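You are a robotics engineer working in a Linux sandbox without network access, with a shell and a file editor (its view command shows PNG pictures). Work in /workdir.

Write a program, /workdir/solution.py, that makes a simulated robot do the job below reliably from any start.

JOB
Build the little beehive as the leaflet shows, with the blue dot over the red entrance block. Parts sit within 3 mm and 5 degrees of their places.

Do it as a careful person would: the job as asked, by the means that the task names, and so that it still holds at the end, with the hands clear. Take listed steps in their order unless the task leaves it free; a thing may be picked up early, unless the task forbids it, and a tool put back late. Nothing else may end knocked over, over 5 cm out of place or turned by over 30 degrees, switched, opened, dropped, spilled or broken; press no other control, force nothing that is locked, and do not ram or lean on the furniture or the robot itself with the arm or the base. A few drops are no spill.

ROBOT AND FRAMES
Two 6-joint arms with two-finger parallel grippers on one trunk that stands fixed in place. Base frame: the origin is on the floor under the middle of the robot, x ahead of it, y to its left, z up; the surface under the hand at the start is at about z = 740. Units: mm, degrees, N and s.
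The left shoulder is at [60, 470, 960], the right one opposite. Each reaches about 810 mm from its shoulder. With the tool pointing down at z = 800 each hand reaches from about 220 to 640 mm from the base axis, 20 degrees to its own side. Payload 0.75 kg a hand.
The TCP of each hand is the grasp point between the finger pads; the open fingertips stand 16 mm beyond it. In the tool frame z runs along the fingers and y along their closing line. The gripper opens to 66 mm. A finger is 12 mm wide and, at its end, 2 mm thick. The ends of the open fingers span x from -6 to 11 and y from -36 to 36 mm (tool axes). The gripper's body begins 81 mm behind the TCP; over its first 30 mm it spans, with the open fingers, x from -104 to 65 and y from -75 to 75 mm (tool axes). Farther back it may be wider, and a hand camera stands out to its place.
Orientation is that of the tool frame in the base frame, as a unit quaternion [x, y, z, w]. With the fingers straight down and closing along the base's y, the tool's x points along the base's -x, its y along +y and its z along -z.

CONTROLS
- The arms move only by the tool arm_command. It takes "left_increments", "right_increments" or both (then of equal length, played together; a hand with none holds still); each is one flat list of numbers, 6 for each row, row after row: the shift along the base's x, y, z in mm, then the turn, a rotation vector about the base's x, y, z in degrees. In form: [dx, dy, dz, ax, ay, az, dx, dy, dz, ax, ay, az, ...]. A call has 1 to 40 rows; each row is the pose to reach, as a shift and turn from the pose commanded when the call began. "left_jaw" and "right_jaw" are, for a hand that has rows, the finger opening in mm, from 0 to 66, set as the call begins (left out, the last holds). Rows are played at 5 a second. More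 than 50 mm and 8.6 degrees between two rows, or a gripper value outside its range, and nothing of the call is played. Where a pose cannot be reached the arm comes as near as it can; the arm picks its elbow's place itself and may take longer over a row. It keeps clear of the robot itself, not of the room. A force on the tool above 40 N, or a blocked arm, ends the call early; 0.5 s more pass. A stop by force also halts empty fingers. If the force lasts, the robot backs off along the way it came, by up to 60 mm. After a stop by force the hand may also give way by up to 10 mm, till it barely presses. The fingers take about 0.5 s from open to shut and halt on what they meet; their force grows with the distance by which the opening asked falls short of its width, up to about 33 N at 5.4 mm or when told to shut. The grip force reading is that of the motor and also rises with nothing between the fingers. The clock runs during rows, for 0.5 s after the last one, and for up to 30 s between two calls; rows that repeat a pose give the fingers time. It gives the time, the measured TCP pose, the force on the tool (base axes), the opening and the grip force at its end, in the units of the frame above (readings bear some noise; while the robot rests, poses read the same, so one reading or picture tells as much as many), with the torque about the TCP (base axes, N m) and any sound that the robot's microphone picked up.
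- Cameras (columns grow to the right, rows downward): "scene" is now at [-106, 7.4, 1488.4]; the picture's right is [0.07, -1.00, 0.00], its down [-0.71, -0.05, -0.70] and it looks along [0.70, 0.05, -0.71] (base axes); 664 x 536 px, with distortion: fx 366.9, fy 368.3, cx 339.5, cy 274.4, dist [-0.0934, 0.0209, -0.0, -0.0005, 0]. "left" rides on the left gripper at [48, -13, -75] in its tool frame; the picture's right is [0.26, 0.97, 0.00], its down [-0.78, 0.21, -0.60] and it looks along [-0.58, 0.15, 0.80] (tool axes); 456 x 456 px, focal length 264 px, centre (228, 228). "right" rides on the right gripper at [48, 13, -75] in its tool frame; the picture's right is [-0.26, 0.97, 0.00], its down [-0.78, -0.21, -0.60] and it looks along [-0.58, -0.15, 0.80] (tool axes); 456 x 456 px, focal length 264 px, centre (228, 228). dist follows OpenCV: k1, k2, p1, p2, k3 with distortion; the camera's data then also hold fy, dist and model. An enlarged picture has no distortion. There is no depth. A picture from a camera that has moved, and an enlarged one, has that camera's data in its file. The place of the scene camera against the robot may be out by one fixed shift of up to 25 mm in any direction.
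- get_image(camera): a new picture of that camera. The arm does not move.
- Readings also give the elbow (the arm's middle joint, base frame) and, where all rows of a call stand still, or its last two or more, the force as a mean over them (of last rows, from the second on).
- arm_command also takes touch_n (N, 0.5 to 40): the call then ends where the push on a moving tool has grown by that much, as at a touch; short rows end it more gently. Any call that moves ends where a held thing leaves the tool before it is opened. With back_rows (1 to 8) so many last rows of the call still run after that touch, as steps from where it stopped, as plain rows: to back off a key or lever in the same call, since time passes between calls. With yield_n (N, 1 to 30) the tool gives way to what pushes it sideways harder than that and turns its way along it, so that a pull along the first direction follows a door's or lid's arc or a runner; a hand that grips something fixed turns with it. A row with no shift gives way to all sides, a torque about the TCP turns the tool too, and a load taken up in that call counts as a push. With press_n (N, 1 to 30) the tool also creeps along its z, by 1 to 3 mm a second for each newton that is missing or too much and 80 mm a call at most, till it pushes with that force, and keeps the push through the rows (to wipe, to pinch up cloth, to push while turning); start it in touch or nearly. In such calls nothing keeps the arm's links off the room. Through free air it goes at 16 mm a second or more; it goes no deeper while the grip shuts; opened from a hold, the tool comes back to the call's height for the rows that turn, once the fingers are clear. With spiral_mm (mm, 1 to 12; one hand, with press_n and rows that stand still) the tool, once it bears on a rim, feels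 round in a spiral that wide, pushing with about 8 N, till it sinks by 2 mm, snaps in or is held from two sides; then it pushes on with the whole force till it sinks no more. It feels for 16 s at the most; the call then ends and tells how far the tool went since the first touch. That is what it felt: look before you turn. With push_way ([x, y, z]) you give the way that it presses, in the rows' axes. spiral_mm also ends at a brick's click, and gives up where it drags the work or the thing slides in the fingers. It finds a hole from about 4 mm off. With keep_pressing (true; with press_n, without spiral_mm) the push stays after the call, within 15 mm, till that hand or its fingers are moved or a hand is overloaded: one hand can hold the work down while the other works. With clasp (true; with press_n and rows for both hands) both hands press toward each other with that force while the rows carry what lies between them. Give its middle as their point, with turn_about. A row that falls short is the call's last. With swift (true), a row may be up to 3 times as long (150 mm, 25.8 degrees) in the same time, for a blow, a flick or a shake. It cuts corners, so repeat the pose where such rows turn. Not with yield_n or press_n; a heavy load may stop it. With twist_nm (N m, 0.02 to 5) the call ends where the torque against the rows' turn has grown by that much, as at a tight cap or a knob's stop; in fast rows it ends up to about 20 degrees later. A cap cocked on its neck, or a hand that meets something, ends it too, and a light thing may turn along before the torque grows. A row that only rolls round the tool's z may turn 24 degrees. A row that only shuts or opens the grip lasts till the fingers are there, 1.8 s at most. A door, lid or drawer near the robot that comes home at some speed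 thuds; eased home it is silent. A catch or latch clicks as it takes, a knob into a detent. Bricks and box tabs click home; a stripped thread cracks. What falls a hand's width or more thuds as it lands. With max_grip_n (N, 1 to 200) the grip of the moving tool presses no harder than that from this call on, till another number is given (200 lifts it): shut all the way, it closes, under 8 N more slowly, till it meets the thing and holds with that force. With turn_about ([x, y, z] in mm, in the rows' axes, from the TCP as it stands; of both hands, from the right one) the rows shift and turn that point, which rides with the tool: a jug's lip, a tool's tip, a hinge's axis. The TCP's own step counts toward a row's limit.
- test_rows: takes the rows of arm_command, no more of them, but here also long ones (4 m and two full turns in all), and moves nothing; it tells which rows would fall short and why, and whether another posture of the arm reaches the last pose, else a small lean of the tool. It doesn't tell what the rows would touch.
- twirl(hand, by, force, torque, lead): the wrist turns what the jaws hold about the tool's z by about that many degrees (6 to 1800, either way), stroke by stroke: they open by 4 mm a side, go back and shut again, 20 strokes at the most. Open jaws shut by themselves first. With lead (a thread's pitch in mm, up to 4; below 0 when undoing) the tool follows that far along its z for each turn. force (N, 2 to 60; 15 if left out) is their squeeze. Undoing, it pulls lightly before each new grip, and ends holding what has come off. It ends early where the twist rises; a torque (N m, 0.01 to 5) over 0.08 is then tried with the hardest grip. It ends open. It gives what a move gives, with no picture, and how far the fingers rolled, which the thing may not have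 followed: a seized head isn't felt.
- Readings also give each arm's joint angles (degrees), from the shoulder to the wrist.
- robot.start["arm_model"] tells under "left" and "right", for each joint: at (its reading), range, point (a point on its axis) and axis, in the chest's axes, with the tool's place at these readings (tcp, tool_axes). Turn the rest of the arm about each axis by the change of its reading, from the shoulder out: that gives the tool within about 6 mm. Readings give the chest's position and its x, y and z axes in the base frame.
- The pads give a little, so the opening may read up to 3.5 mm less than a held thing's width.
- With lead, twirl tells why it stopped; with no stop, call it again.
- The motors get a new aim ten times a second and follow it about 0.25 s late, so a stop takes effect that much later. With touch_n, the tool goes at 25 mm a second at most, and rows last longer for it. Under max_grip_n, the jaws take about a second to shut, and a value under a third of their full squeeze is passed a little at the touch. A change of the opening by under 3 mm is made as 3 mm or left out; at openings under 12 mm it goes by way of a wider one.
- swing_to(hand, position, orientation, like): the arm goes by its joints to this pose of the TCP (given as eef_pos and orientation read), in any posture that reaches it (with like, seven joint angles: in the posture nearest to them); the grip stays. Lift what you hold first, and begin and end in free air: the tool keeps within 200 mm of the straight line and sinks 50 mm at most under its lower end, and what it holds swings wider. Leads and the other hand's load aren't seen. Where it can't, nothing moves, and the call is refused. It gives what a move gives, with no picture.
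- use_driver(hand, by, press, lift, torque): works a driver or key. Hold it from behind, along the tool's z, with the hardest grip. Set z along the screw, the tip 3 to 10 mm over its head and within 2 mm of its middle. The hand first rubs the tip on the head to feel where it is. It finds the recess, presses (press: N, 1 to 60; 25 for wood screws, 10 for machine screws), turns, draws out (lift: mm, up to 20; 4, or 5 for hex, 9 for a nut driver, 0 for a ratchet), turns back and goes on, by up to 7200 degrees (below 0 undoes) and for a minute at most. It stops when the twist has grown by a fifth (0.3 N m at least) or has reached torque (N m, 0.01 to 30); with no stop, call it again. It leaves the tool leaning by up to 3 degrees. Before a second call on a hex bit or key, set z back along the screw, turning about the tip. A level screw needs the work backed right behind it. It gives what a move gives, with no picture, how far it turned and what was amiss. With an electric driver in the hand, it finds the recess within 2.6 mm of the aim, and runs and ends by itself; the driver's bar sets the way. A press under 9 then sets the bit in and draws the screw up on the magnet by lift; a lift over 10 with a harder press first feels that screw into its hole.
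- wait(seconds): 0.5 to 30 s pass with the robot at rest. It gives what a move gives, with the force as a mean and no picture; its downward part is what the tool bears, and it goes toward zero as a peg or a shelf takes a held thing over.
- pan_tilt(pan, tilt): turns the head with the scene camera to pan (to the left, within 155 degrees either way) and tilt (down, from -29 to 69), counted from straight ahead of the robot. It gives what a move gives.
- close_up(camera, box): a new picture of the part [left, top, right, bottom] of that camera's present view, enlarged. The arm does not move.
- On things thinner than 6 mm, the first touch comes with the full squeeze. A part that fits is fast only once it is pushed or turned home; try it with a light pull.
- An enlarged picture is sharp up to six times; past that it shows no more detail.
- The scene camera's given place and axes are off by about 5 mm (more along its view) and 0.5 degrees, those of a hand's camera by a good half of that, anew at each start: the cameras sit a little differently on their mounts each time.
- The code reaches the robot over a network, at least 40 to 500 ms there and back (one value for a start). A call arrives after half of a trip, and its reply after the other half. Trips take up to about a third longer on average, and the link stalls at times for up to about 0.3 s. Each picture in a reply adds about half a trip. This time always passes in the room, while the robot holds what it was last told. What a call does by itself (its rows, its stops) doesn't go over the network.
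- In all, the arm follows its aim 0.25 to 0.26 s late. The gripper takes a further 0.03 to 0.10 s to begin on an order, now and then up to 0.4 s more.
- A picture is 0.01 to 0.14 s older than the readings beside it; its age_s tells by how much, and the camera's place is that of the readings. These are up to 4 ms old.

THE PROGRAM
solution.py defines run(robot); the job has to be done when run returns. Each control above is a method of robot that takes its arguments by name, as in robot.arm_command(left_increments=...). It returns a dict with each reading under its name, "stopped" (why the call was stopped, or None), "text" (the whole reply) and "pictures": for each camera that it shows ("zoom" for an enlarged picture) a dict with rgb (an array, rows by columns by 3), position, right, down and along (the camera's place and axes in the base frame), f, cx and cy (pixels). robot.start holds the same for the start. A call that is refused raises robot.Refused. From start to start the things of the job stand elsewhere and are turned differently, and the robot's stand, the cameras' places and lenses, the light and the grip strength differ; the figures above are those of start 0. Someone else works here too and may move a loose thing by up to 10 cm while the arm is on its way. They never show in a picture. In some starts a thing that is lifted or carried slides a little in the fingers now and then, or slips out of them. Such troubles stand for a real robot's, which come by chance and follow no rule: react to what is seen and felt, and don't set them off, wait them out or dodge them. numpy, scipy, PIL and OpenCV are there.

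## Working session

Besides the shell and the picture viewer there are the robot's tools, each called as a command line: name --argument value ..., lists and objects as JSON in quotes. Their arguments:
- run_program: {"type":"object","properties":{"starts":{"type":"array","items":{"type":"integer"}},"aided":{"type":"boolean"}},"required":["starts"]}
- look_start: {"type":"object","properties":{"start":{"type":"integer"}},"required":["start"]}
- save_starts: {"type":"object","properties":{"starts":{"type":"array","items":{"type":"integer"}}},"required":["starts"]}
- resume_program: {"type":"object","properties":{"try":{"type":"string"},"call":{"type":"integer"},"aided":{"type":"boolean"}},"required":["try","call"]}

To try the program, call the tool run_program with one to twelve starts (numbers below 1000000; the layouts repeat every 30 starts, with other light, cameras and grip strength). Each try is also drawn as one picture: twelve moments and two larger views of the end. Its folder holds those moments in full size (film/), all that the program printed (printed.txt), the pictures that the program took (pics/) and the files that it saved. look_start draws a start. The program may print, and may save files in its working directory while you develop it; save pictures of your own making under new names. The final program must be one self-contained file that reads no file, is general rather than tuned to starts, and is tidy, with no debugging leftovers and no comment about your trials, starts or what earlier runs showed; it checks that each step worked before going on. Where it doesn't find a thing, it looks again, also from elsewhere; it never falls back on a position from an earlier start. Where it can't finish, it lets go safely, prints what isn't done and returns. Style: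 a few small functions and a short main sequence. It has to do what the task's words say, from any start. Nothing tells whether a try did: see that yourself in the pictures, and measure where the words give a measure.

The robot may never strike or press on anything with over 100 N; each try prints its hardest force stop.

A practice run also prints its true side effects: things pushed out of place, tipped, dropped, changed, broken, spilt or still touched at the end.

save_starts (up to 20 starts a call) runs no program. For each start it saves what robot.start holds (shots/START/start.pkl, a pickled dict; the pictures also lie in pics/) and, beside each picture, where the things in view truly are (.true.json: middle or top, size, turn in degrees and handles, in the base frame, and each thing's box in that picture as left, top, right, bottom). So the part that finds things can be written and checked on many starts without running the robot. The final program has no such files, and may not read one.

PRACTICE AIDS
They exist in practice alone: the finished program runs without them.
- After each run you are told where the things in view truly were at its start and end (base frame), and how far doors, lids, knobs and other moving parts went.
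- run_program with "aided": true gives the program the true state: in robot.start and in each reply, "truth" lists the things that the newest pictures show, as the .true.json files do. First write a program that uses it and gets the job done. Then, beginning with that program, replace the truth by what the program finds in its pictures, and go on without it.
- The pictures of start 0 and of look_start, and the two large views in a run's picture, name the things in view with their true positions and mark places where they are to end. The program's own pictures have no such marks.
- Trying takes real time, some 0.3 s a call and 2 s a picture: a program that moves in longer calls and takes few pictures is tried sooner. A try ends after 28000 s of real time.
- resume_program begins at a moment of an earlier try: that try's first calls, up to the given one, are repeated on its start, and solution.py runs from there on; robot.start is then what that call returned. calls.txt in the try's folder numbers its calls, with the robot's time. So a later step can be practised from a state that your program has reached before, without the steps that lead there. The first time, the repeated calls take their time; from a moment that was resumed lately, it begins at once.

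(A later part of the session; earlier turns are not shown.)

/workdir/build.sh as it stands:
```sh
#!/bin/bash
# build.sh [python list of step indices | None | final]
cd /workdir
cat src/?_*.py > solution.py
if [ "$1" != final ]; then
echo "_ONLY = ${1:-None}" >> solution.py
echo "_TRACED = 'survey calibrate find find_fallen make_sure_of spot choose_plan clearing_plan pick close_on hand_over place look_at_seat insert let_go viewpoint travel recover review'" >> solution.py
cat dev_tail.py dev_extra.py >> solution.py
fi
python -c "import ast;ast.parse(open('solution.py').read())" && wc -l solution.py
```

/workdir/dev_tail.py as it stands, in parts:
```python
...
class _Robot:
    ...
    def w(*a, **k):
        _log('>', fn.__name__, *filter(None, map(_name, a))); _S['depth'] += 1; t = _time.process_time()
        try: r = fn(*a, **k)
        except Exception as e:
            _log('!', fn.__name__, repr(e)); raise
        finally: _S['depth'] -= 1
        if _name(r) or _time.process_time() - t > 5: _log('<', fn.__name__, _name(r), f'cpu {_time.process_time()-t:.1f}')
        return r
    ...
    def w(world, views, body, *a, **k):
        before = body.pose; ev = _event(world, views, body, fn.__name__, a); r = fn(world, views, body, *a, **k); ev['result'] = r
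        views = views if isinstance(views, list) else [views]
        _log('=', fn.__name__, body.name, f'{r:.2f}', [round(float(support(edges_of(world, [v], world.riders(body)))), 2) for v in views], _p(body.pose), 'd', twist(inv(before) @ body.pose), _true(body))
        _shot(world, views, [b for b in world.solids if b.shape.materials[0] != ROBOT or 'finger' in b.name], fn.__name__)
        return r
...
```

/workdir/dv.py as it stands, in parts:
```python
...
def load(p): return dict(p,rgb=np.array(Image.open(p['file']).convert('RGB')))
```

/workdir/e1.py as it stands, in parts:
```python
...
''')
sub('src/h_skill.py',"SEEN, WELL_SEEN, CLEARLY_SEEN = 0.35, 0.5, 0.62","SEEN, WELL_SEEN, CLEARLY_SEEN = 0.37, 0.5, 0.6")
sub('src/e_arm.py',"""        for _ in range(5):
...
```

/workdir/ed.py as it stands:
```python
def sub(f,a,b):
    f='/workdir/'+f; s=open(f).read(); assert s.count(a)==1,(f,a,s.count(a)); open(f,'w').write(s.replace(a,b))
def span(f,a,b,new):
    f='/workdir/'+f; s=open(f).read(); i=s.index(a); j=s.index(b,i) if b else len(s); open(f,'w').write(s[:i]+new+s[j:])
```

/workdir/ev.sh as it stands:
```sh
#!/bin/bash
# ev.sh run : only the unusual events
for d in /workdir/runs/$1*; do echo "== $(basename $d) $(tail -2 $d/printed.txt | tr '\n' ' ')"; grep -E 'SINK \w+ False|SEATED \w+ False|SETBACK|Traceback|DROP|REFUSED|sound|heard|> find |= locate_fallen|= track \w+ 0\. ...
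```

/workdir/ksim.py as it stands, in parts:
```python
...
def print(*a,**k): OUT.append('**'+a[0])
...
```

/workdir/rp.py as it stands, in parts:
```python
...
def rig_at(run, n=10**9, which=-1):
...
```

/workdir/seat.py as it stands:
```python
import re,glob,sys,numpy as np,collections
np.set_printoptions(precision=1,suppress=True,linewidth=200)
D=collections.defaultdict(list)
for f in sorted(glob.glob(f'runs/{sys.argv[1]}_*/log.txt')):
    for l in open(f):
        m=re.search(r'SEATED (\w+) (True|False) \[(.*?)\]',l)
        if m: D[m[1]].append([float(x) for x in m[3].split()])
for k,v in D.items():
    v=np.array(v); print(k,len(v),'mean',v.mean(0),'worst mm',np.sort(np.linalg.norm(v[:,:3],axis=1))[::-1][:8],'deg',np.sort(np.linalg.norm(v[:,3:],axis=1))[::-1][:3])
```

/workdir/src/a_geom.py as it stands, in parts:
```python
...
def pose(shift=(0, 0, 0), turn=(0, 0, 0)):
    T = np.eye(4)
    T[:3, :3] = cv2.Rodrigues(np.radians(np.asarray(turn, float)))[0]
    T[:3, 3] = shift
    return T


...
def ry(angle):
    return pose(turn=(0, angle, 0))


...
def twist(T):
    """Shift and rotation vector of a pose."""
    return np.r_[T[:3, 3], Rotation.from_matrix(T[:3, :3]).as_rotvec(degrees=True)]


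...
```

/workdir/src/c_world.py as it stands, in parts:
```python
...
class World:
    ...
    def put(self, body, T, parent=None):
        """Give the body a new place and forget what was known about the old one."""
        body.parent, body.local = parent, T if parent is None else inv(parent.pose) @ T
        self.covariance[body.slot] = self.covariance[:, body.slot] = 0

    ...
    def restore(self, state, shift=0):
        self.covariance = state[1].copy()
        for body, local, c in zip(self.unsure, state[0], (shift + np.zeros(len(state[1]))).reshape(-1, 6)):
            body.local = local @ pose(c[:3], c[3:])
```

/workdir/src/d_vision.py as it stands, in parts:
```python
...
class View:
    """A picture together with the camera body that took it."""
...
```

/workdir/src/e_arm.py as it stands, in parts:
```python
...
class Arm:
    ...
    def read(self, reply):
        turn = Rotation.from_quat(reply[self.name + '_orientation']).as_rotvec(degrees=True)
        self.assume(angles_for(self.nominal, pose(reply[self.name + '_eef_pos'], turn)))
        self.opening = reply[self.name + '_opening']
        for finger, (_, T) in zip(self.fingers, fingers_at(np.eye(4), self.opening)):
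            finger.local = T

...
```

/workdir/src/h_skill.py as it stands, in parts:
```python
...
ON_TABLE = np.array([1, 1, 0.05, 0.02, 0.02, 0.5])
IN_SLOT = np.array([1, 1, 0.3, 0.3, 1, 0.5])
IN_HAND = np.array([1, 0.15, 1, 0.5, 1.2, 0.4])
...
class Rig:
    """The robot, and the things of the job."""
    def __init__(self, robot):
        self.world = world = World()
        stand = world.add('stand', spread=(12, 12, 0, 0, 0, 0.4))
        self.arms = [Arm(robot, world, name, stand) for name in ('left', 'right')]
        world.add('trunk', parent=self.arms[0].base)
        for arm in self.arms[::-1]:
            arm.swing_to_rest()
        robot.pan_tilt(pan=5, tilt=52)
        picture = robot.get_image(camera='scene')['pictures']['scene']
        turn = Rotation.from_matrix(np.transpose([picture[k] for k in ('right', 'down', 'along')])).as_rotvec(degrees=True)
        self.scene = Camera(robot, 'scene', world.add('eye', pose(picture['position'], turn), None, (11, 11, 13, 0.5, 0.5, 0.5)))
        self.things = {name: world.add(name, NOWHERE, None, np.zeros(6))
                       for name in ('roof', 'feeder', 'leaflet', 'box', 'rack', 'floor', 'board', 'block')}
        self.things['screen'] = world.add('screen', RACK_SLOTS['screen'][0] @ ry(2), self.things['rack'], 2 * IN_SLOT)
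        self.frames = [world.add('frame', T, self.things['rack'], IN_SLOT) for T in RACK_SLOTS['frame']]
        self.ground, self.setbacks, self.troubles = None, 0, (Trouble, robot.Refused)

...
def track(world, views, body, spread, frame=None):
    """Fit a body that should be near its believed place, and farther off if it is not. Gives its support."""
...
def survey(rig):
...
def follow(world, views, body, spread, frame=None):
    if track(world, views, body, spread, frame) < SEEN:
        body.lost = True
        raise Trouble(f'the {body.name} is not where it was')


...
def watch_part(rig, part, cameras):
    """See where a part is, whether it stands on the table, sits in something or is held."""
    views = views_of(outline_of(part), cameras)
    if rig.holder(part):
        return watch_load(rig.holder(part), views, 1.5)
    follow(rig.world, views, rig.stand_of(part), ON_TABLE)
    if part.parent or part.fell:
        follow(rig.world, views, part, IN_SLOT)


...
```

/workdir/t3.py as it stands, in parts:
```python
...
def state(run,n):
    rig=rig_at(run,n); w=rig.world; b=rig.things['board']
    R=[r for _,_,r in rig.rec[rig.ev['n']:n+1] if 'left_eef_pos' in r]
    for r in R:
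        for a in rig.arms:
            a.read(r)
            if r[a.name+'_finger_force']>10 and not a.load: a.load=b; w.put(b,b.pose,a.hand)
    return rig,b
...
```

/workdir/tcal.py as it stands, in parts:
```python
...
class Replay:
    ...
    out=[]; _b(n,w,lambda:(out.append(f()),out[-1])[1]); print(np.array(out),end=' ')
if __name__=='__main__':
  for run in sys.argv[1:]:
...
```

View /workdir/pics/a.png

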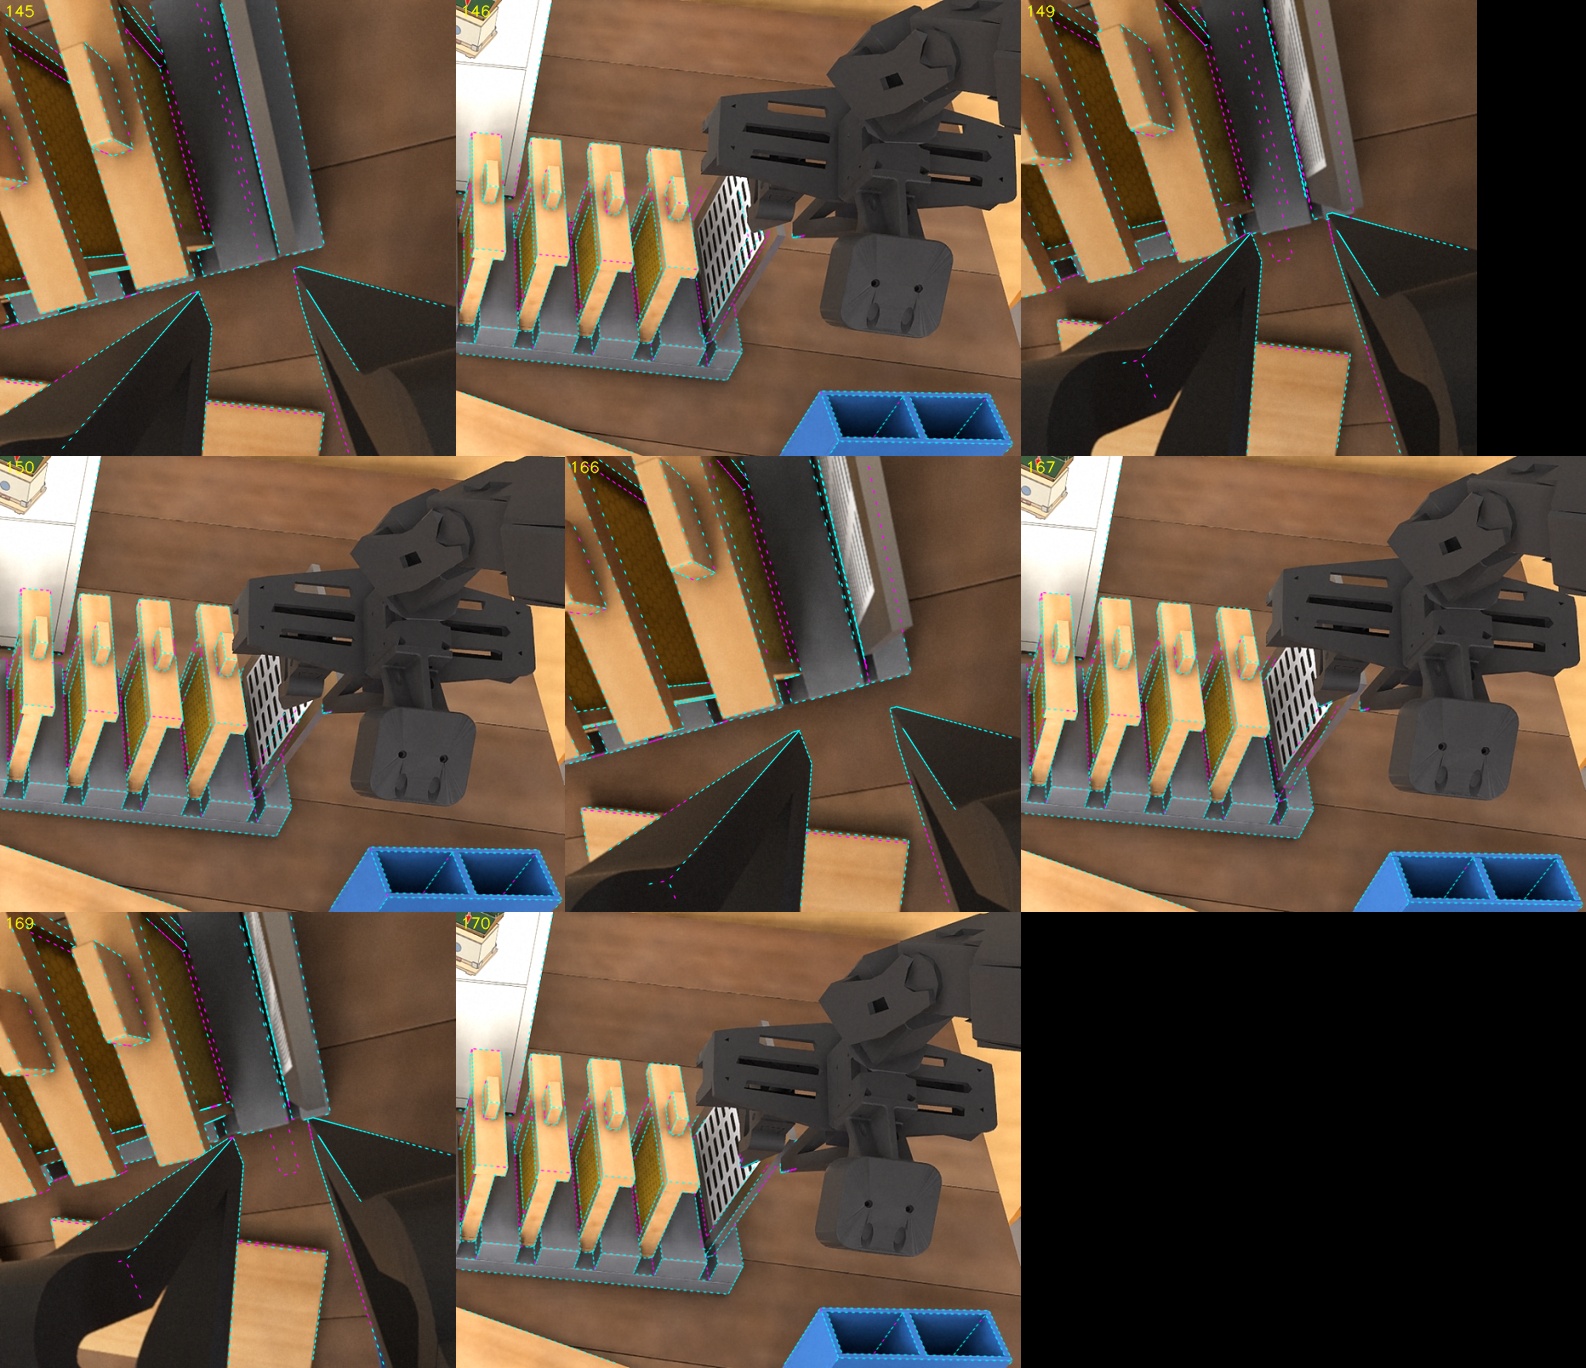

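```bash
cd /workdir && cat rp.py; python - <<'EOF'
from ed import *
sub('src/h_skill.py','IN_SLOT = np.array([1, 1, 0.3, 0.3, 1, 0.5])','IN_SLOT = np.array([0.5, 1.5, 0.2, 0.2, 1.5, 0.4])')
sub('src/h_skill.py',"RACK_SLOTS['screen'][0] @ ry(2), self.things['rack'], 2 * IN_SLOT)","RACK_SLOTS['screen'][0] @ ry(3), self.things['rack'], IN_SLOT)")
sub('src/h_skill.py',"follow(rig.world, views, part, IN_SLOT)","follow(rig.world, views, part, IN_SLOT, part.pose)")
EOF
for d in runs/016* runs/015*; do echo -n "$(basename $d) "; grep -m1 -B1 '= track screen' $d/log.txt | sed -E 's/ +/ /g; s/\[ /[/g; s/ \]/]/g' | python -c "
import sys,re,numpy as np
L=sys.stdin.read().splitlines()
g=lambda l:[np.array(x.replace(',',' ').split(),float) for x in re.findall(r'\[([^\]]*)\]',l)]
a,b=g(L[0]),g(L[1]); y=np.radians(a[2][2]); R=np.array([[np.cos(y),np.sin(y)],[-np.sin(y),np.cos(y)]])
print(L[1].split()[5],b[0],'base',(R@(b[1]-a[1])[:2]).round(1),'tilt',b[2][:2],'d',b[3],'err',(R@(b[4]-a[4])[:2]).round(1))"; done
```

```text
exec(open('/workdir/dv.py').read())
import zlib
class FakeRobot:
    def __init__(s, rec): s.rec=rec; s.start=rec[0][2]; s.k=0; s.Refused=KeyError
    def __getattr__(s,name):
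        def call(**kw):
            s.k+=1; r=s.rec[s.k][2]
            if r.get('pictures'): r=dict(r,pictures={k:dict(p,rgb=np.zeros((536,664,3),np.uint8)) for k,p in r['pictures'].items()})
            return r
        return call
def rig_at(run, n=10**9, which=-1):
    d=glob.glob('/workdir/runs/*'+run)[0]; rec=pickle.load(open(d+'/rec.pkl','rb')); evs=pickle.load(open(d+'/events.pkl','rb'))
    rec=[r for r in rec if isinstance(r[2],dict)]
    ev=[e for e in evs if e['n']<=n]; ev=[e for e in ev if e['n']==ev[-1]['n']][which]
    rig=Rig(FakeRobot(rec)); w=rig.world
    last=[r for _,_,r in rec[:ev['n']+1] if 'left_eef_pos' in r][-1]
    for a in rig.arms: a.read(last)
    B=list({id(x):x for x in w.unsure+w.solids}.values())
    for b,(name,local,parent,slot) in zip(B,ev['bodies']):
        assert b.name==name; b.local=local; b.parent=None if parent is None else B[parent]
    C=np.frombuffer(zlib.decompress(ev['cov'])).reshape(len(w.covariance),-1); w.covariance=C+np.triu(C,1).T
    for a in rig.arms:
        a.load=next((b for b in (*rig.things.values(),*rig.frames) if b.parent is a.hand),None); a.held_width=a.opening
    s=int(run.split('start')[1])%30
    w.table=pickle.load(open('/workdir/tables.pkl','rb'))[s]; rig.ground=safe_ground(w.table,[Body(n,T,None) for n,T in truth(s)])
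    rig.ev,rig.B,rig.rec=ev,B,rec
    return rig
NAME={id(v):k for k,v in SHAPES.items()}
def worst(solids,obs):
    r=[(room([a],[b]),NAME[id(a[0])],NAME[id(b[0])]) for a in solids for b in obs]+[(headroom([a]),NAME[id(a[0])],'table') for a in solids]
    m=min(r); return f'{m[0]:.1f} {m[1]}/{m[2]}'
def gd(v):
    G=v.grasp.local; return f"{v.reach.arm.name[0]} {apply(G@PAD,(0,0,0)).round()} z{G[:3,2].round(1)} t{np.degrees(np.arcsin(G[2,0])):.0f} w{v.grasp.width:.0f} c{v.cost:.1f}"
016_start101 0.87 [0.9  0.82] base [100.1   0.3] tilt [-0.   3.6] d [-0.8 -0.3 -0.  -0.1  0.4  0.2] err [-0.8  0.5]
016_start103 0.77 [0.83 0.57] base [100.4  -0.2] tilt [0.1 3.6] d [-0.7 -0.1 -0.  -0.1  0.3  0.2] err [-0.  -0.4]
016_start104 0.79 [0.89 0.71] base [100.4   0.4] tilt [0.  3.7] d [-0.   0.  -0.   0.1 -0.  -0. ] err [-0.3 -1.2]
016_start106 0.76 [0.71 0.82] base [100.    0.1] tilt [-0.1  3.9] d [-0.1 -0.1  0.1 -0.   0.   0. ] err [-0.   0.2]
016_start107 0.87 [0.92 0.82] base [100.   -0.2] tilt [-0.   3.8] d [-0.9 -0.6 -0.1 -0.2  0.4 -0.1] err [-0.1 -1.3]
016_start112 0.52 [0.69 0.34] base [95.  -1.7] tilt [-0.3  1.2] d [-2.7 -1.6  0.  -1.1  0.1  0.3] err [7.8 0.9]
016_start115 0.53 [0.7  0.51] base [101.2   0.6] tilt [0.  0.7] d [-0.8  0.   0.   0.3  0.3  0.6] err [ 1.8 -0.6]
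016_start91 0.74 [0.65 0.78] base [99.8 -0.1] tilt [-0.2  3.8] d [-0.1 -0.2  0.  -0.1  0.  -0. ] err [ 0.1 -0.3]
016_start94 0.78 [0.86 0.67] base [100.1   0.3] tilt [-0.1  3.7] d [ 0.   0.2 -0.1  0.1 -0.  -0. ] err [-0.1 -1. ]
016_start96 0.83 [0.88 0.78] base [ 1.001e+02 -1.000e-01] tilt [-0.1  3.8] d [ 0.1  0.1  0.   0.1 -0.1 -0. ] err [-0.5 -0.3]
016_start98 0.72 [0.65 0.81] base [100.   -0.2] tilt [-0.1  3.7] d [-0.5 -0.2 -0.1 -0.   0.3 -0. ] err [ 0.2 -1.2]
016_start99 0.83 [0.89 0.77] base [100.    0.1] tilt [-0.2  3.8] d [ 0.  -0.1  0.1 -0.  -0.  -0. ] err [-0.7  0.5]
015_start57 0.73 [0.73 0.  ] base [94.4  3. ] tilt [5.  3.8] d [-7.4  1.9  0.   4.7  3.8  1.4] err [5.1 1.6]
015_start58 0.83 [0.87 0.75] base [100.2   0. ] tilt [0.2 3.7] d [-0.2 -0.1 -0.2 -0.   0.1 -0.1] err [-0.5 -1.2]
015_start59 0.82 [0.88 0.73] base [100.2   0. ] tilt [-0.1  3.7] d [ 0.1  0.1  0.   0.1 -0.  -0. ] err [-1.  -1.8]
015_start64 0.86 [0.87 0.82] base [100.   -0.9] tilt [-0.1  3.8] d [ 0.   0.1 -0.1  0.  -0.   0. ] err [0.  0.2]
015_start69 0.76 [0.86 0.64] base [100.1   0.5] tilt [0.  3.7] d [ 0.   0.1 -0.   0.1 -0.  -0. ] err [-0.6 -0.3]
015_start73 0.88 [0.89 0.  ] base [1.002e+02 1.000e-01] tilt [0.1 3.6] d [-1.2  0.  -0.   0.   0.5  0.3] err [0.2 0.6]
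015_start79 0.82 [0.87 0.78] base [100.1   0. ] tilt [-0.2  3.8] d [ 0.  -0.2 -0.  -0.1 -0.  -0.1] err [-0.  -0.6]
015_start80 0.84 [0.85 0.  ] base [100.1   0.4] tilt [-0.   3.6] d [ 0.1 -0.1  0.  -0.  -0.1  0. ] err [-0.2 -0.5]
015_start81 0.81 [0.85 0.69] base [ 1.002e+02 -1.000e-01] tilt [0.2 3.5] d [-2.4  0.1 -0.   0.1  1.1 -0. ] err [-0.2  0.9]
015_start83 0.77 [0.86 0.67] base [100.  -0.] tilt [-0.2  3.7] d [ 0.  -0.1 -0.1 -0.1 -0.  -0. ] err [ 0.3 -0.7]
015_start84 0.82 [0.86 0.78] base [ 1.001e+02 -1.000e-01] tilt [-0.2  3.8] d [-0.  -0.1 -0.1 -0.1  0.  -0. ] err [0.2 0.1]
015_start85 0.80 [0.9 0.7] base [100.3   0. ] tilt [0.1 3.5] d [-1.8 -0.1 -0.   0.   0.8  0.1] err [-0.2  0.3]
```

```bash
cd /workdir && cat > t2.py <<'EOF'
src=open('tcal.py').read(); exec(src[:src.index("if __name__")])
for run in sys.argv[1:]:
    print(run,end=' '); r=Replay(run); rig=Rig(r); survey(rig); sc=rig.things['screen']; L=sc.local; C=rig.world.covariance[sc.slot,sc.slot]
    print(twist(L).round(1),np.sqrt(np.diag(C)).round(1))
    evs=pickle.load(open(glob.glob('runs/*'+run)[0]+'/events.pkl','rb')); n=[e['n'] for e in evs if e['fn']=='track' and e['bodies'][e['body']][0]=='screen'][0]
    g=rig_at(run,n); w=g.world; sc=g.things['screen']; w.put(sc,sc.parent.pose@L,sc.parent); w.covariance[sc.slot,sc.slot]=C
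    V=[View(load(r.P[k]),g.B[c]) for k,c in g.ev['views']]; st=w.state()
    for _ in range(2):
        w.restore(st); print('     ',round(track(w,V,sc,IN_SLOT,sc.pose),2),twist(sc.local).round(1),end='')
    print(flush=True)
EOF
(python t2.py 016_start112 016_start115 016_start91 015_start81 > o1.txt 2>&1 &); python t2.py 015_start57 016_start98 016_start106 015_start85 > o2.txt 2>&1; sleep 15; cat o1.txt o2.txt
```

```text
016_start112 [0.84 0.83 0.84] [0.69 0.69 0.69] [0.74 0.73 0.73] [0.66 0.67 0.66] [100.2  -0.5  12.   -0.1   4.   -0. ] [0.2 0.3 0.2 0.1 0.1 0.1]
      0.79 [100.   -0.9  12.   -0.1   3.8  -0. ]      0.79 [100.   -0.9  12.   -0.1   3.8  -0. ]
016_start115 [0.75 0.75 0.75] [0.69 0.69 0.69] [0.64 0.64 0.64] [0.62 0.63 0.63] [99.9 -0.8 12.1 -0.1  3.9  0.1] [0.2 0.3 0.2 0.1 0.1 0.1]
      0.81 [99.9 -1.  12.1 -0.1  3.9 -0. ]      0.81 [99.9 -1.  12.1 -0.1  3.9 -0. ]
016_start91 [0.78 0.78 0.78] [0.7 0.7 0.7] [0.76 0.76 0.76] [0.7 0.7 0.7] [100.1   0.4  12.1  -0.1   3.9   0. ] [0.2 0.3 0.2 0.1 0.1 0.1]
      0.73 [99.9  0.1 12.2 -0.2  3.9 -0. ]      0.74 [99.8  0.1 12.2 -0.2  3.9  0. ]
015_start81 [0.78 0.78 0.78] [0.7 0.7 0.7] [0.69 0.69 0.68] [0.65 0.65 0.65] [100.1   0.1  12.1   0.1   3.8   0.1] [0.1 0.3 0.2 0.1 0.1 0.1]
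      0.81 [100.   -0.   12.2   0.1   3.7   0.1]      0.81 [100.   -0.   12.2   0.1   3.7   0.1]
015_start57 [0.62 0.62 0.63] [0.68 0.69 0.69] [0.6 0.6 0.6] [0.68 0.69 0.68] [100.2   1.   12.1  -0.    3.9   0.2] [0.1 0.3 0.2 0.1 0.1 0.1]
      0.85 [100.2   0.5  12.1  -0.    3.7  -0. ]      0.85 [100.2   0.5  12.1  -0.    3.7  -0. ]
016_start98 [0.76 0.76 0.76] [0.73 0.73 0.73] [0.79 0.79 0.79] [0.68 0.69 0.69] [100.    0.1  12.1  -0.1   3.9   0. ] [0.2 0.2 0.2 0.1 0.1 0.1]
      0.72 [99.9 -0.1 12.3 -0.2  3.8 -0. ]      0.72 [99.9 -0.1 12.3 -0.2  3.8 -0. ]
016_start106 [0.81 0.81 0.81] [0.74 0.74 0.74] [0.81 0.81 0.81] [0.72 0.72 0.72] [100.1   0.2  12.   -0.1   3.9  -0. ] [0.2 0.2 0.2 0.1 0.1 0.1]
      0.76 [100.    0.1  12.1  -0.1   3.9  -0. ]      0.76 [100.    0.1  12.1  -0.1   3.9  -0. ]
015_start85 [0.81 0.81 0.81] [0.71 0.71 0.71] [0.78 0.79 0.78] [0.69 0.69 0.69] [100.    0.2  12.1  -0.1   3.8   0. ] [0.2 0.3 0.2 0.1 0.1 0.1]
      0.79 [100.   -0.1  12.2  -0.2   3.7  -0. ]      0.79 [100.   -0.1  12.2  -0.2   3.7  -0. ]
```

```bash
cd /workdir && ./build.sh None && rm -rf old/src17 && cp -r src old/src17; rm -rf runs/01[1-3]_*/pics
```

```text
1924 solution.py
```

run_program --starts '[120,122,123,125,127,130,132,135,138,146,36,46]' --aided true

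```text
start 120: the program ran to its end; ended at 1436 s after 657 calls; force stops 0; side effects: none; picture: runs/017_start120/film.png
truly, at the start (base frame, mm): hive floor middle [481.0, 81.0, 766.0], turned -92.0 degrees; entrance block middle [620.0, 116.0, 748.0], turned 123.0 degrees; hive box middle [585.0, 387.0, 795.0], turned -92.0 degrees; queen screen middle [562.0, -317.0, 813.0], turned -98.0 degrees; bee feeder middle [433.0, -406.0, 797.0], turned -73.0 degrees; comb frame middle [592.0, -115.0, 803.0], turned -98.0 degrees; comb frame middle [586.0, -155.0, 803.0], turned -98.0 degrees; comb frame middle [580.0, -195.0, 803.0], turned -98.0 degrees; comb frame middle [574.0, -234.0, 803.0], turned -98.0 degrees; comb frame middle [568.0, -274.0, 803.0], turned -98.0 degrees; cover board middle [406.0, -189.0, 754.0], turned -87.0 degrees; hive roof middle [396.0, 354.0, 778.0], turned -97.0 degrees; comb rack middle [577.0, -214.0, 755.0], turned -98.0 degrees
truly, at the end (base frame, mm): hive floor middle [481.0, 79.0, 766.0], turned -92.0 degrees; entrance block middle [434.0, 81.0, 772.0], turned 88.0 degrees; hive box middle [492.0, 78.0, 835.0], turned -92.0 degrees; cover board middle [492.0, 77.0, 899.0], turned -93.0 degrees; hive roof middle [491.0, 78.0, 913.0], turned 88.0 degrees
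The hive is built.
calls 657 time 1435.7 cpu 251

start 122: the program ran to its end; ended at 1442 s after 601 calls; force stops 0; side effects: none; picture: runs/017_start122/film.png
truly, at the start (base frame, mm): hive floor middle [473.0, 167.0, 766.0], turned -6.0 degrees; entrance block middle [327.0, 277.0, 748.0], turned -84.0 degrees; hive box middle [594.0, 389.0, 795.0], turned -93.0 degrees; queen screen middle [531.0, -176.0, 813.0], turned -98.0 degrees; bee feeder middle [486.0, -375.0, 797.0], turned -113.0 degrees; comb frame middle [558.0, 26.0, 803.0], turned -98.0 degrees; comb frame middle [553.0, -14.0, 803.0], turned -98.0 degrees; comb frame middle [547.0, -53.0, 803.0], turned -98.0 degrees; comb frame middle [542.0, -93.0, 803.0], turned -98.0 degrees; comb frame middle [537.0, -133.0, 803.0], turned -98.0 degrees; cover board middle [356.0, -70.0, 754.0], turned -95.0 degrees; hive roof middle [407.0, 462.0, 778.0], turned -89.0 degrees; comb rack middle [545.0, -73.0, 755.0], turned -98.0 degrees; beehive leaflet middle [739.0, 26.0, 873.0], turned -97.0 degrees
truly, at the end (base frame, mm): hive floor middle [474.0, 167.0, 766.0], turned -5.0 degrees; entrance block middle [470.0, 120.0, 772.0], turned 175.0 degrees; hive box middle [475.0, 177.0, 835.0], turned -5.0 degrees; comb frame middle [396.0, 185.0, 837.0], turned 175.0 degrees; cover board middle [475.0, 176.0, 899.0], turned -6.0 degrees; hive roof middle [476.0, 176.0, 913.0], turned 175.0 degrees
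The hive is built.
calls 601 time 1441.4 cpu 236

start 123: the program ran to its end; ended at 1376 s after 600 calls; force stops 0; side effects: none; picture: runs/017_start123/film.png
truly, at the start (base frame, mm): hive floor middle [531.0, 180.0, 766.0], turned -102.0 degrees; entrance block middle [365.0, 168.0, 748.0], turned 120.0 degrees; hive box middle [629.0, 487.0, 795.0], turned -99.0 degrees; queen screen middle [565.0, -203.0, 813.0], turned -86.0 degrees; bee feeder middle [563.0, -291.0, 797.0], turned -68.0 degrees; comb frame middle [551.0, 1.0, 803.0], turned -86.0 degrees; comb frame middle [554.0, -39.0, 803.0], turned -86.0 degrees; comb frame middle [557.0, -79.0, 803.0], turned -86.0 degrees; comb frame middle [559.0, -119.0, 803.0], turned -86.0 degrees; comb frame middle [562.0, -159.0, 803.0], turned -86.0 degrees; cover board middle [379.0, -88.0, 754.0], turned -84.0 degrees; hive roof middle [433.0, 498.0, 778.0], turned -99.0 degrees; comb rack middle [558.0, -99.0, 755.0], turned -86.0 degrees
truly, at the end (base frame, mm): hive floor middle [531.0, 180.0, 766.0], turned -102.0 degrees; entrance block middle [486.0, 189.0, 772.0], turned -102.0 degrees; hive box middle [542.0, 177.0, 835.0], turned -102.0 degrees; comb frame middle [559.0, 255.0, 837.0], turned 78.0 degrees; comb frame middle [535.0, 146.0, 837.0], turned 78.0 degrees; cover board middle [542.0, 177.0, 899.0], turned -102.0 degrees; hive roof middle [542.0, 178.0, 913.0], turned -102.0 degrees
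The hive is built.
calls 600 time 1375.9 cpu 239

start 125: the program ran to its end; ended at 1293 s after 572 calls; force stops 0; side effects: none; picture: runs/017_start125/film.png
truly, at the start (base frame, mm): hive floor middle [409.0, 118.0, 766.0], turned 84.0 degrees; entrance block middle [272.0, 53.0, 748.0], turned 73.0 degrees; hive box middle [478.0, 408.0, 795.0], turned -85.0 degrees; queen screen middle [536.0, -274.0, 813.0], turned -84.0 degrees; bee feeder middle [418.0, -360.0, 797.0], turned -12.0 degrees; comb frame middle [514.0, -71.0, 803.0], turned -84.0 degrees; comb frame middle [518.0, -111.0, 803.0], turned -84.0 degrees; comb frame middle [522.0, -151.0, 803.0], turned -84.0 degrees; comb frame middle [527.0, -190.0, 803.0], turned -84.0 degrees; comb frame middle [531.0, -230.0, 803.0], turned -84.0 degrees; cover board middle [367.0, -156.0, 754.0], turned -80.0 degrees; hive roof middle [276.0, 383.0, 778.0], turned -82.0 degrees; comb rack middle [524.0, -171.0, 755.0], turned -84.0 degrees; beehive leaflet middle [727.0, 129.0, 873.0], turned -81.0 degrees
truly, at the end (base frame, mm): hive floor middle [409.0, 118.0, 766.0], turned 85.0 degrees; entrance block middle [456.0, 113.0, 772.0], turned 84.0 degrees; hive box middle [400.0, 118.0, 835.0], turned 85.0 degrees; cover board middle [399.0, 118.0, 899.0], turned -95.0 degrees; hive roof middle [400.0, 117.0, 913.0], turned 85.0 degrees
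The hive is built.
calls 572 time 1292.9 cpu 253

start 127: the program ran to its end; ended at 1138 s after 492 calls; force stops 0; side effects: none; picture: runs/017_start127/film.png
truly, at the start (base frame, mm): hive floor middle [440.0, 42.0, 766.0], turned -99.0 degrees; entrance block middle [277.0, 102.0, 748.0], turned -24.0 degrees; hive box middle [570.0, 286.0, 795.0], turned -96.0 degrees; queen screen middle [465.0, -326.0, 813.0], turned -97.0 degrees; bee feeder middle [322.0, -422.0, 797.0], turned 95.0 degrees; comb frame middle [490.0, -124.0, 803.0], turned -97.0 degrees; comb frame middle [485.0, -164.0, 803.0], turned -97.0 degrees; comb frame middle [480.0, -203.0, 803.0], turned -97.0 degrees; comb frame middle [475.0, -243.0, 803.0], turned -97.0 degrees; comb frame middle [470.0, -283.0, 803.0], turned -97.0 degrees; cover board middle [320.0, -195.0, 754.0], turned -90.0 degrees; hive roof middle [376.0, 366.0, 778.0], turned 76.0 degrees; comb rack middle [478.0, -223.0, 755.0], turned -97.0 degrees; beehive leaflet middle [737.0, -34.0, 873.0], turned -98.0 degrees
truly, at the end (base frame, mm): hive floor middle [440.0, 42.0, 766.0], turned -99.0 degrees; entrance block middle [394.0, 49.0, 772.0], turned 81.0 degrees; hive box middle [451.0, 41.0, 835.0], turned -99.0 degrees; comb frame middle [447.0, 9.0, 837.0], turned -98.0 degrees; comb frame middle [464.0, 119.0, 837.0], turned 81.0 degrees; cover board middle [451.0, 41.0, 899.0], turned 81.0 degrees; hive roof middle [452.0, 41.0, 913.0], turned -99.0 degrees
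The hive is built.
calls 492 time 1138.1 cpu 244

start 130: the program ran to its end; ended at 1258 s after 521 calls; force stops 0; side effects: none; picture: runs/017_start130/film.png
truly, at the start (base frame, mm): hive floor middle [412.0, 44.0, 766.0], turned 78.0 degrees; entrance block middle [265.0, 12.0, 748.0], turned 58.0 degrees; hive box middle [588.0, 410.0, 795.0], turned 162.0 degrees; queen screen middle [555.0, -331.0, 813.0], turned -93.0 degrees; bee feeder middle [618.0, -442.0, 797.0], turned -4.0 degrees; comb frame middle [567.0, -127.0, 803.0], turned -93.0 degrees; comb frame middle [564.0, -167.0, 803.0], turned -93.0 degrees; comb frame middle [562.0, -207.0, 803.0], turned -93.0 degrees; comb frame middle [560.0, -247.0, 803.0], turned -93.0 degrees; comb frame middle [557.0, -287.0, 803.0], turned -93.0 degrees; cover board middle [354.0, -256.0, 754.0], turned -93.0 degrees; hive roof middle [353.0, 331.0, 778.0], turned -92.0 degrees; comb rack middle [561.0, -227.0, 755.0], turned -93.0 degrees
truly, at the end (base frame, mm): hive floor middle [411.0, 45.0, 766.0], turned 78.0 degrees; entrance block middle [458.0, 34.0, 772.0], turned 78.0 degrees; hive box middle [402.0, 46.0, 835.0], turned 78.0 degrees; comb frame middle [391.0, -4.0, 837.0], turned -102.0 degrees; cover board middle [401.0, 46.0, 899.0], turned 78.0 degrees; hive roof middle [402.0, 46.0, 913.0], turned 78.0 degrees
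The hive is built.
calls 521 time 1257.4 cpu 239

start 132: the program ran to its end; ended at 1335 s after 540 calls; force stops 0; side effects: none; picture: runs/017_start132/film.png
truly, at the start (base frame, mm): hive floor middle [386.0, 86.0, 766.0], turned -85.0 degrees; entrance block middle [564.0, 147.0, 748.0], turned -72.0 degrees; hive box middle [493.0, 389.0, 795.0], turned -80.0 degrees; queen screen middle [479.0, -269.0, 813.0], turned -87.0 degrees; bee feeder middle [436.0, -429.0, 797.0], turned 103.0 degrees; comb frame middle [467.0, -65.0, 803.0], turned -87.0 degrees; comb frame middle [469.0, -105.0, 803.0], turned -87.0 degrees; comb frame middle [472.0, -145.0, 803.0], turned -87.0 degrees; comb frame middle [474.0, -185.0, 803.0], turned -87.0 degrees; comb frame middle [477.0, -225.0, 803.0], turned -87.0 degrees; cover board middle [312.0, -172.0, 754.0], turned -90.0 degrees; hive roof middle [298.0, 385.0, 778.0], turned -94.0 degrees; comb rack middle [473.0, -165.0, 755.0], turned -87.0 degrees
truly, at the end (base frame, mm): hive floor middle [386.0, 86.0, 766.0], turned -85.0 degrees; entrance block middle [340.0, 81.0, 772.0], turned -85.0 degrees; hive box middle [397.0, 87.0, 835.0], turned -85.0 degrees; comb frame middle [401.0, 56.0, 837.0], turned -84.0 degrees; comb frame middle [390.0, 167.0, 837.0], turned 95.0 degrees; comb frame middle [393.0, 138.0, 837.0], turned 95.0 degrees; comb frame middle [397.0, 84.0, 837.0], turned -85.0 degrees; comb frame middle [396.0, 110.0, 837.0], turned 95.0 degrees; cover board middle [398.0, 87.0, 899.0], turned 95.0 degrees; hive roof middle [397.0, 87.0, 913.0], turned 95.0 degrees
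The hive is built.
calls 540 time 1335.0 cpu 322

start 135: the program ran to its end; ended at 1358 s after 570 calls; force stops 0; side effects: none; picture: runs/017_start135/film.png
truly, at the start (base frame, mm): hive floor middle [379.0, 179.0, 766.0], turned 170.0 degrees; hive box middle [477.0, 443.0, 795.0], turned -87.0 degrees; queen screen middle [541.0, -223.0, 813.0], turned -84.0 degrees; bee feeder middle [265.0, -182.0, 797.0], turned -178.0 degrees; comb frame middle [519.0, -20.0, 803.0], turned -84.0 degrees; comb frame middle [523.0, -60.0, 803.0], turned -84.0 degrees; comb frame middle [527.0, -100.0, 803.0], turned -84.0 degrees; comb frame middle [532.0, -139.0, 803.0], turned -84.0 degrees; comb frame middle [536.0, -179.0, 803.0], turned -84.0 degrees; cover board middle [377.0, -93.0, 754.0], turned -89.0 degrees; hive roof middle [290.0, 471.0, 778.0], turned 84.0 degrees; comb rack middle [529.0, -119.0, 755.0], turned -84.0 degrees; beehive leaflet middle [712.0, 241.0, 873.0], turned -90.0 degrees
truly, at the end (base frame, mm): hive floor middle [379.0, 179.0, 766.0], turned 170.0 degrees; hive box middle [377.0, 169.0, 835.0], turned 170.0 degrees; comb frame middle [456.0, 154.0, 837.0], turned -10.0 degrees; cover board middle [378.0, 168.0, 899.0], turned -10.0 degrees; hive roof middle [378.0, 169.0, 913.0], turned 170.0 degrees
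The hive is built.
calls 570 time 1357.5 cpu 259

start 138: the program ran to its end; ended at 1716 s after 638 calls; force stops 0; side effects: none; picture: runs/017_start138/film.png
truly, at the start (base frame, mm): hive floor middle [379.0, 95.0, 766.0], turned -95.0 degrees; entrance block middle [543.0, -1.0, 748.0], turned -111.0 degrees; hive box middle [516.0, 383.0, 795.0], turned -98.0 degrees; queen screen middle [446.0, -295.0, 813.0], turned -99.0 degrees; bee feeder middle [348.0, -419.0, 797.0], turned -125.0 degrees; comb frame middle [476.0, -94.0, 803.0], turned -99.0 degrees; comb frame middle [470.0, -133.0, 803.0], turned -99.0 degrees; comb frame middle [464.0, -173.0, 803.0], turned -99.0 degrees; comb frame middle [458.0, -212.0, 803.0], turned -99.0 degrees; comb frame middle [452.0, -252.0, 803.0], turned -99.0 degrees; cover board middle [289.0, -177.0, 754.0], turned -92.0 degrees; hive roof middle [309.0, 385.0, 778.0], turned -92.0 degrees; comb rack middle [461.0, -193.0, 755.0], turned -99.0 degrees
truly, at the end (base frame, mm): hive floor middle [380.0, 94.0, 766.0], turned -95.0 degrees; entrance block middle [332.0, 97.0, 772.0], turned 85.0 degrees; hive box middle [390.0, 93.0, 835.0], turned -94.0 degrees; comb frame middle [397.0, 172.0, 837.0], turned 85.0 degrees; comb frame middle [394.0, 145.0, 837.0], turned 86.0 degrees; comb frame middle [390.0, 88.0, 837.0], turned 86.0 degrees; cover board middle [391.0, 93.0, 899.0], turned 86.0 degrees; hive roof middle [390.0, 93.0, 913.0], turned 86.0 degrees
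The hive is built.
calls 638 time 1716.1 cpu 287

start 146: the program ran to its end; ended at 1235 s after 512 calls; force stops 0; side effects: none; picture: runs/017_start146/film.png
truly, at the start (base frame, mm): hive floor middle [417.0, 2.0, 766.0], turned -90.0 degrees; entrance block middle [256.0, -49.0, 748.0], turned 122.0 degrees; hive box middle [505.0, 286.0, 795.0], turned -95.0 degrees; queen screen middle [453.0, -369.0, 813.0], turned -93.0 degrees; bee feeder middle [268.0, -506.0, 797.0], turned -57.0 degrees; comb frame middle [462.0, -165.0, 803.0], turned -93.0 degrees; comb frame middle [460.0, -205.0, 803.0], turned -93.0 degrees; comb frame middle [458.0, -245.0, 803.0], turned -93.0 degrees; comb frame middle [456.0, -285.0, 803.0], turned -93.0 degrees; comb frame middle [455.0, -325.0, 803.0], turned -93.0 degrees; cover board middle [284.0, -268.0, 754.0], turned -80.0 degrees; hive roof middle [307.0, 336.0, 778.0], turned -89.0 degrees; comb rack middle [457.0, -265.0, 755.0], turned -93.0 degrees; beehive leaflet middle [678.0, -71.0, 873.0], turned -89.0 degrees
truly, at the end (base frame, mm): hive floor middle [417.0, 3.0, 766.0], turned -90.0 degrees; entrance block middle [371.0, 3.0, 772.0], turned 90.0 degrees; hive box middle [428.0, 3.0, 835.0], turned -89.0 degrees; comb frame middle [427.0, 83.0, 837.0], turned 91.0 degrees; comb frame middle [428.0, -28.0, 837.0], turned -89.0 degrees; cover board middle [428.0, 3.0, 899.0], turned 91.0 degrees; hive roof middle [427.0, 3.0, 913.0], turned 90.0 degrees
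The hive is built.
calls 512 time 1234.4 cpu 235

start 36: the program ran to its end; ended at 1421 s after 577 calls; force stops 0; side effects: none; picture: runs/017_start36/film.png
truly, at the start (base frame, mm): hive floor middle [391.0, 134.0, 766.0], turned -154.0 degrees; entrance block middle [639.0, 177.0, 748.0], turned -56.0 degrees; hive box middle [599.0, 447.0, 795.0], turned -81.0 degrees; queen screen middle [559.0, -237.0, 813.0], turned -84.0 degrees; bee feeder middle [531.0, -382.0, 797.0], turned 106.0 degrees; comb frame middle [537.0, -34.0, 803.0], turned -84.0 degrees; comb frame middle [541.0, -74.0, 803.0], turned -84.0 degrees; comb frame middle [545.0, -114.0, 803.0], turned -84.0 degrees; comb frame middle [550.0, -154.0, 803.0], turned -84.0 degrees; comb frame middle [554.0, -193.0, 803.0], turned -84.0 degrees; cover board middle [355.0, -154.0, 754.0], turned -98.0 degrees; hive roof middle [387.0, 463.0, 778.0], turned -74.0 degrees; comb rack middle [548.0, -134.0, 755.0], turned -84.0 degrees
truly, at the end (base frame, mm): hive floor middle [391.0, 134.0, 766.0], turned -154.0 degrees; entrance block middle [371.0, 177.0, 772.0], turned 26.0 degrees; hive box middle [396.0, 124.0, 835.0], turned -154.0 degrees; comb frame middle [469.0, 159.0, 837.0], turned 26.0 degrees; cover board middle [396.0, 124.0, 899.0], turned -154.0 degrees; hive roof middle [397.0, 124.0, 913.0], turned -154.0 degrees
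The hive is built.
calls 577 time 1420.5 cpu 236

start 46: the program ran to its end; ended at 1195 s after 468 calls; force stops 0; side effects: none; picture: runs/017_start46/film.png
truly, at the start (base frame, mm): hive floor middle [413.0, 16.0, 766.0], turned -178.0 degrees; entrance block middle [338.0, 161.0, 748.0], turned -31.0 degrees; hive box middle [493.0, 388.0, 795.0], turned -82.0 degrees; queen screen middle [525.0, -328.0, 813.0], turned -71.0 degrees; bee feeder middle [509.0, -470.0, 797.0], turned -21.0 degrees; comb frame middle [457.0, -136.0, 803.0], turned -71.0 degrees; comb frame middle [470.0, -173.0, 803.0], turned -71.0 degrees; comb frame middle [484.0, -211.0, 803.0], turned -71.0 degrees; comb frame middle [497.0, -249.0, 803.0], turned -71.0 degrees; comb frame middle [510.0, -287.0, 803.0], turned -71.0 degrees; cover board middle [298.0, -233.0, 754.0], turned -87.0 degrees; hive roof middle [312.0, 333.0, 778.0], turned -87.0 degrees; comb rack middle [490.0, -230.0, 755.0], turned -71.0 degrees; beehive leaflet middle [747.0, 86.0, 873.0], turned -91.0 degrees
truly, at the end (base frame, mm): hive floor middle [414.0, 15.0, 766.0], turned -177.0 degrees; entrance block middle [412.0, 62.0, 772.0], turned -177.0 degrees; hive box middle [416.0, 5.0, 835.0], turned -178.0 degrees; comb frame middle [496.0, 9.0, 837.0], turned 2.0 degrees; comb frame middle [383.0, 4.0, 837.0], turned 2.0 degrees; cover board middle [415.0, 5.0, 899.0], turned -178.0 degrees; hive roof middle [416.0, 5.0, 913.0], turned -178.0 degrees
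The hive is built.
calls 468 time 1195.0 cpu 224
```

```bash
cd /workdir; ./ev.sh 017 170 14; python seat.py 017
```

```text
== 017_start120 The hive is built. calls 657 time 1435.7 cpu 251 
 218 453 SEATED feeder False [2.8 -1.3 -0.1 0. 0.2 -0.] TRUE d=[-7.1 -7.8 0.2] yaw -93.0 tilt 0 z [764.0, 878.0]
== 017_start122 The hive is built. calls 601 time 1441.4 cpu 236 
 164 427 SINK screen False [0. 0.] from [-1.1 0.3 112.5 0.2 0.2 -0.3] to [1.7 -0.5 106.9 -0.2 -0.1 0.3]
== 017_start123 The hive is built. calls 600 time 1375.9 cpu 239 
== 017_start125 The hive is built. calls 572 time 1292.9 cpu 253 
 547 1247 SINK roof False [0. 0.] from [-0.1 1. 24. 0.1 -0.1 -0.2] to [0.2 -2. 18.1 -0.3 -0. -0.1]
== 017_start127 The hive is built. calls 492 time 1138.1 cpu 244 
 122 286 SINK screen False [0. 0.] from [-0.2 -0.1 112.9 -0.1 -0. 0.] to [-0.6 1. 106.1 0.1 0.2 -0.]
== 017_start130 The hive is built. calls 521 time 1257.4 cpu 239 
 288 702 SINK frame False [0. 0.] from [-0.2 -0.2 30.9 0.1 -0.1 0.] to [-2.5 -2.9 25. -0.3 0.3 0.2]
== 017_start132 The hive is built. calls 540 time 1335.0 cpu 322 
 443 1061 SETBACK Setback: the right arm: stopped in row 5 (right hand): the held thing left the tool; the commanded pose is now the measured one.
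 447 1068 > find board
 448 1068 = locate_fallen board 0.69 [0.69] [312.5 -167.9 742.4] [-0.2 0.4 -87.7] d [-0.4 -7.5 2.5 -0.2 0.3 3.2] TRUE d=[-0.6 4. -2.4] yaw -88.0 tilt 0 z [740.0, 768.0]
 455 1099 = locate_fallen board 0.82 [0.81, 0.83, 0.79] [314.3 -168.3 739.8] [-0. 0.1 92.3] d [0.5 1.7 -2.6 -0.8 -0.4 180.] TRUE d=[-2.3 4.3 0.2] yaw -88.0 tilt 0 z [740.
== 017_start135 The hive is built. calls 570 time 1357.5 cpu 259 
 33 136 > find block
== 017_start138 The hive is built. calls 638 time 1716.1 cpu 287 
 106 330 SINK block False [0. 0.] from [0.5 0.8 19.9 0.2 -0.1 0.1] to [-1.3 -0.3 2.1 0.1 0.2 0.]
 349 953 SINK frame False [0. 0.] from [-0.6 0.6 32.1 0.2 0.7 -0.] to [-1.1 0.9 6.2 0.2 0.2 0.2]
 569 1554 SINK board False [0. 0.] from [-0.1 -0.2 10. 0.2 0.1 0.] to [-2.5 1.5 4.7 0.4 0.8 0.4]
 577 1566 SINK board False [0. 0.] from [0.4 -0.2 8.6 -0.2 -0.3 -0.2] to [-1.5 -0.3 4.2 -0.1 0.2 0.3]
== 017_start146 The hive is built. calls 512 time 1234.4 cpu 235 
 187 449 SINK feeder False [0. 0.] from [-0. -0.1 130.8 0. 0.1 0.2] to [-1.3 1.6 124.1 0.2 0.3 0.]
== 017_start36 The hive is built. calls 577 time 1420.5 cpu 236 
 195 522 SINK feeder False [0. 0.] from [-0.4 -0.2 129.9 -6. 7.1 0.1] to [-8.3 -2.8 4.6 -0.7 1.6 -0.2]
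 509 1270 SINK board False [0. 0.] from [0.1 0.1 8.5 0. -0. 0.] to [-0.8 0.2 3.1 -0.2 0.5 -0.1]
== 017_start46 The hive is built. calls 468 time 1195.0 cpu 224 
 102 299 SINK box False [0. 0.] from [0.6 0.9 16.1 0. -0.1 -0.4] to [-0.1 1.9 10.3 0.3 0.1 -0.2]
block 12 mean [-0.1  0.4 -0.3  0.4 -0.  -0.1] worst mm [1.3 1.3 1.2 1.2 1.1 1.  1.  0.9] deg [1.6 1.2 1.2]
box 12 mean [-0.   0.1 -0.   0.1 -0.   0. ] worst mm [1.  0.9 0.8 0.6 0.5 0.5 0.4 0.3] deg [0.3 0.3 0.3]
screen 12 mean [-0.1  0.1  0.2  0.   0.3 -0. ] worst mm [1.2 1.2 0.9 0.8 0.7 0.7 0.7 0.5] deg [1.3 0.9 0.6]
feeder 13 mean [ 0.4 -0.1 -0.1 -0.   0.  -0. ] worst mm [3.1 2.1 1.8 1.6 1.2 1.2 1.2 0.9] deg [0.5 0.4 0.4]
frame 60 mean [-0.1 -0.1  0.2 -0.  -0.1 -0. ] worst mm [1.4 1.3 1.3 1.2 1.2 1.2 1.2 1.2] deg [0.8 0.7 0.6]
board 12 mean [-0.   0.4  0.3  0.   0.   0. ] worst mm [1.3 1.1 0.8 0.8 0.8 0.7 0.7 0.6] deg [0.4 0.4 0.4]
roof 12 mean [-0.1 -0.1 -0.6 -0.1 -0.1 -0. ] worst mm [1.9 1.4 1.2 1.1 1.  1.  0.9 0.8] deg [0.7 0.4 0.4]
```

look_start --start 11

```text
time: 0.0
left_eef_pos: [335.8, 108.3, 998.7]
left_orientation: [0.003, 1.0, 0.01, -0.007]
left_contact_force: [0.0, -0.2, 0.1]
left_wrist_torque: [-0.01, 0.04, 0.03]
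left_opening: 66.0
left_finger_force: 0.0
left_joint angles: [52.7, 20.4, 0.0, 73.8, 0.1, 87.2, 52.3]
left_elbow: [157.1, 342.8, 1220.8]
right_eef_pos: [260.1, -127.7, 1082.3]
right_orientation: [-0.002, 1.0, -0.01, -0.005]
right_contact_force: [0.2, 0.5, -1.3]
right_wrist_torque: [0.02, 0.03, 0.02]
right_opening: 66.0
right_finger_force: 0.1
right_joint angles: [59.7, 8.4, 0.0, 75.1, 0.0, 97.8, 59.5]
right_elbow: [112.1, -380.9, 1248.0]
chest position: [-0.0, -0.0, 960.1]
chest axes: [[1.0, -0.0001, 0.0], [0.0001, 1.0, 0.0], [0.0, 0.0, 1.0]]
head pan, tilt: [7.4, 45.6]
pictures: runs/018_start11/pics/000_scene.png, runs/018_start11/pics/000_right.png, runs/018_start11/pics/000_left.png
```

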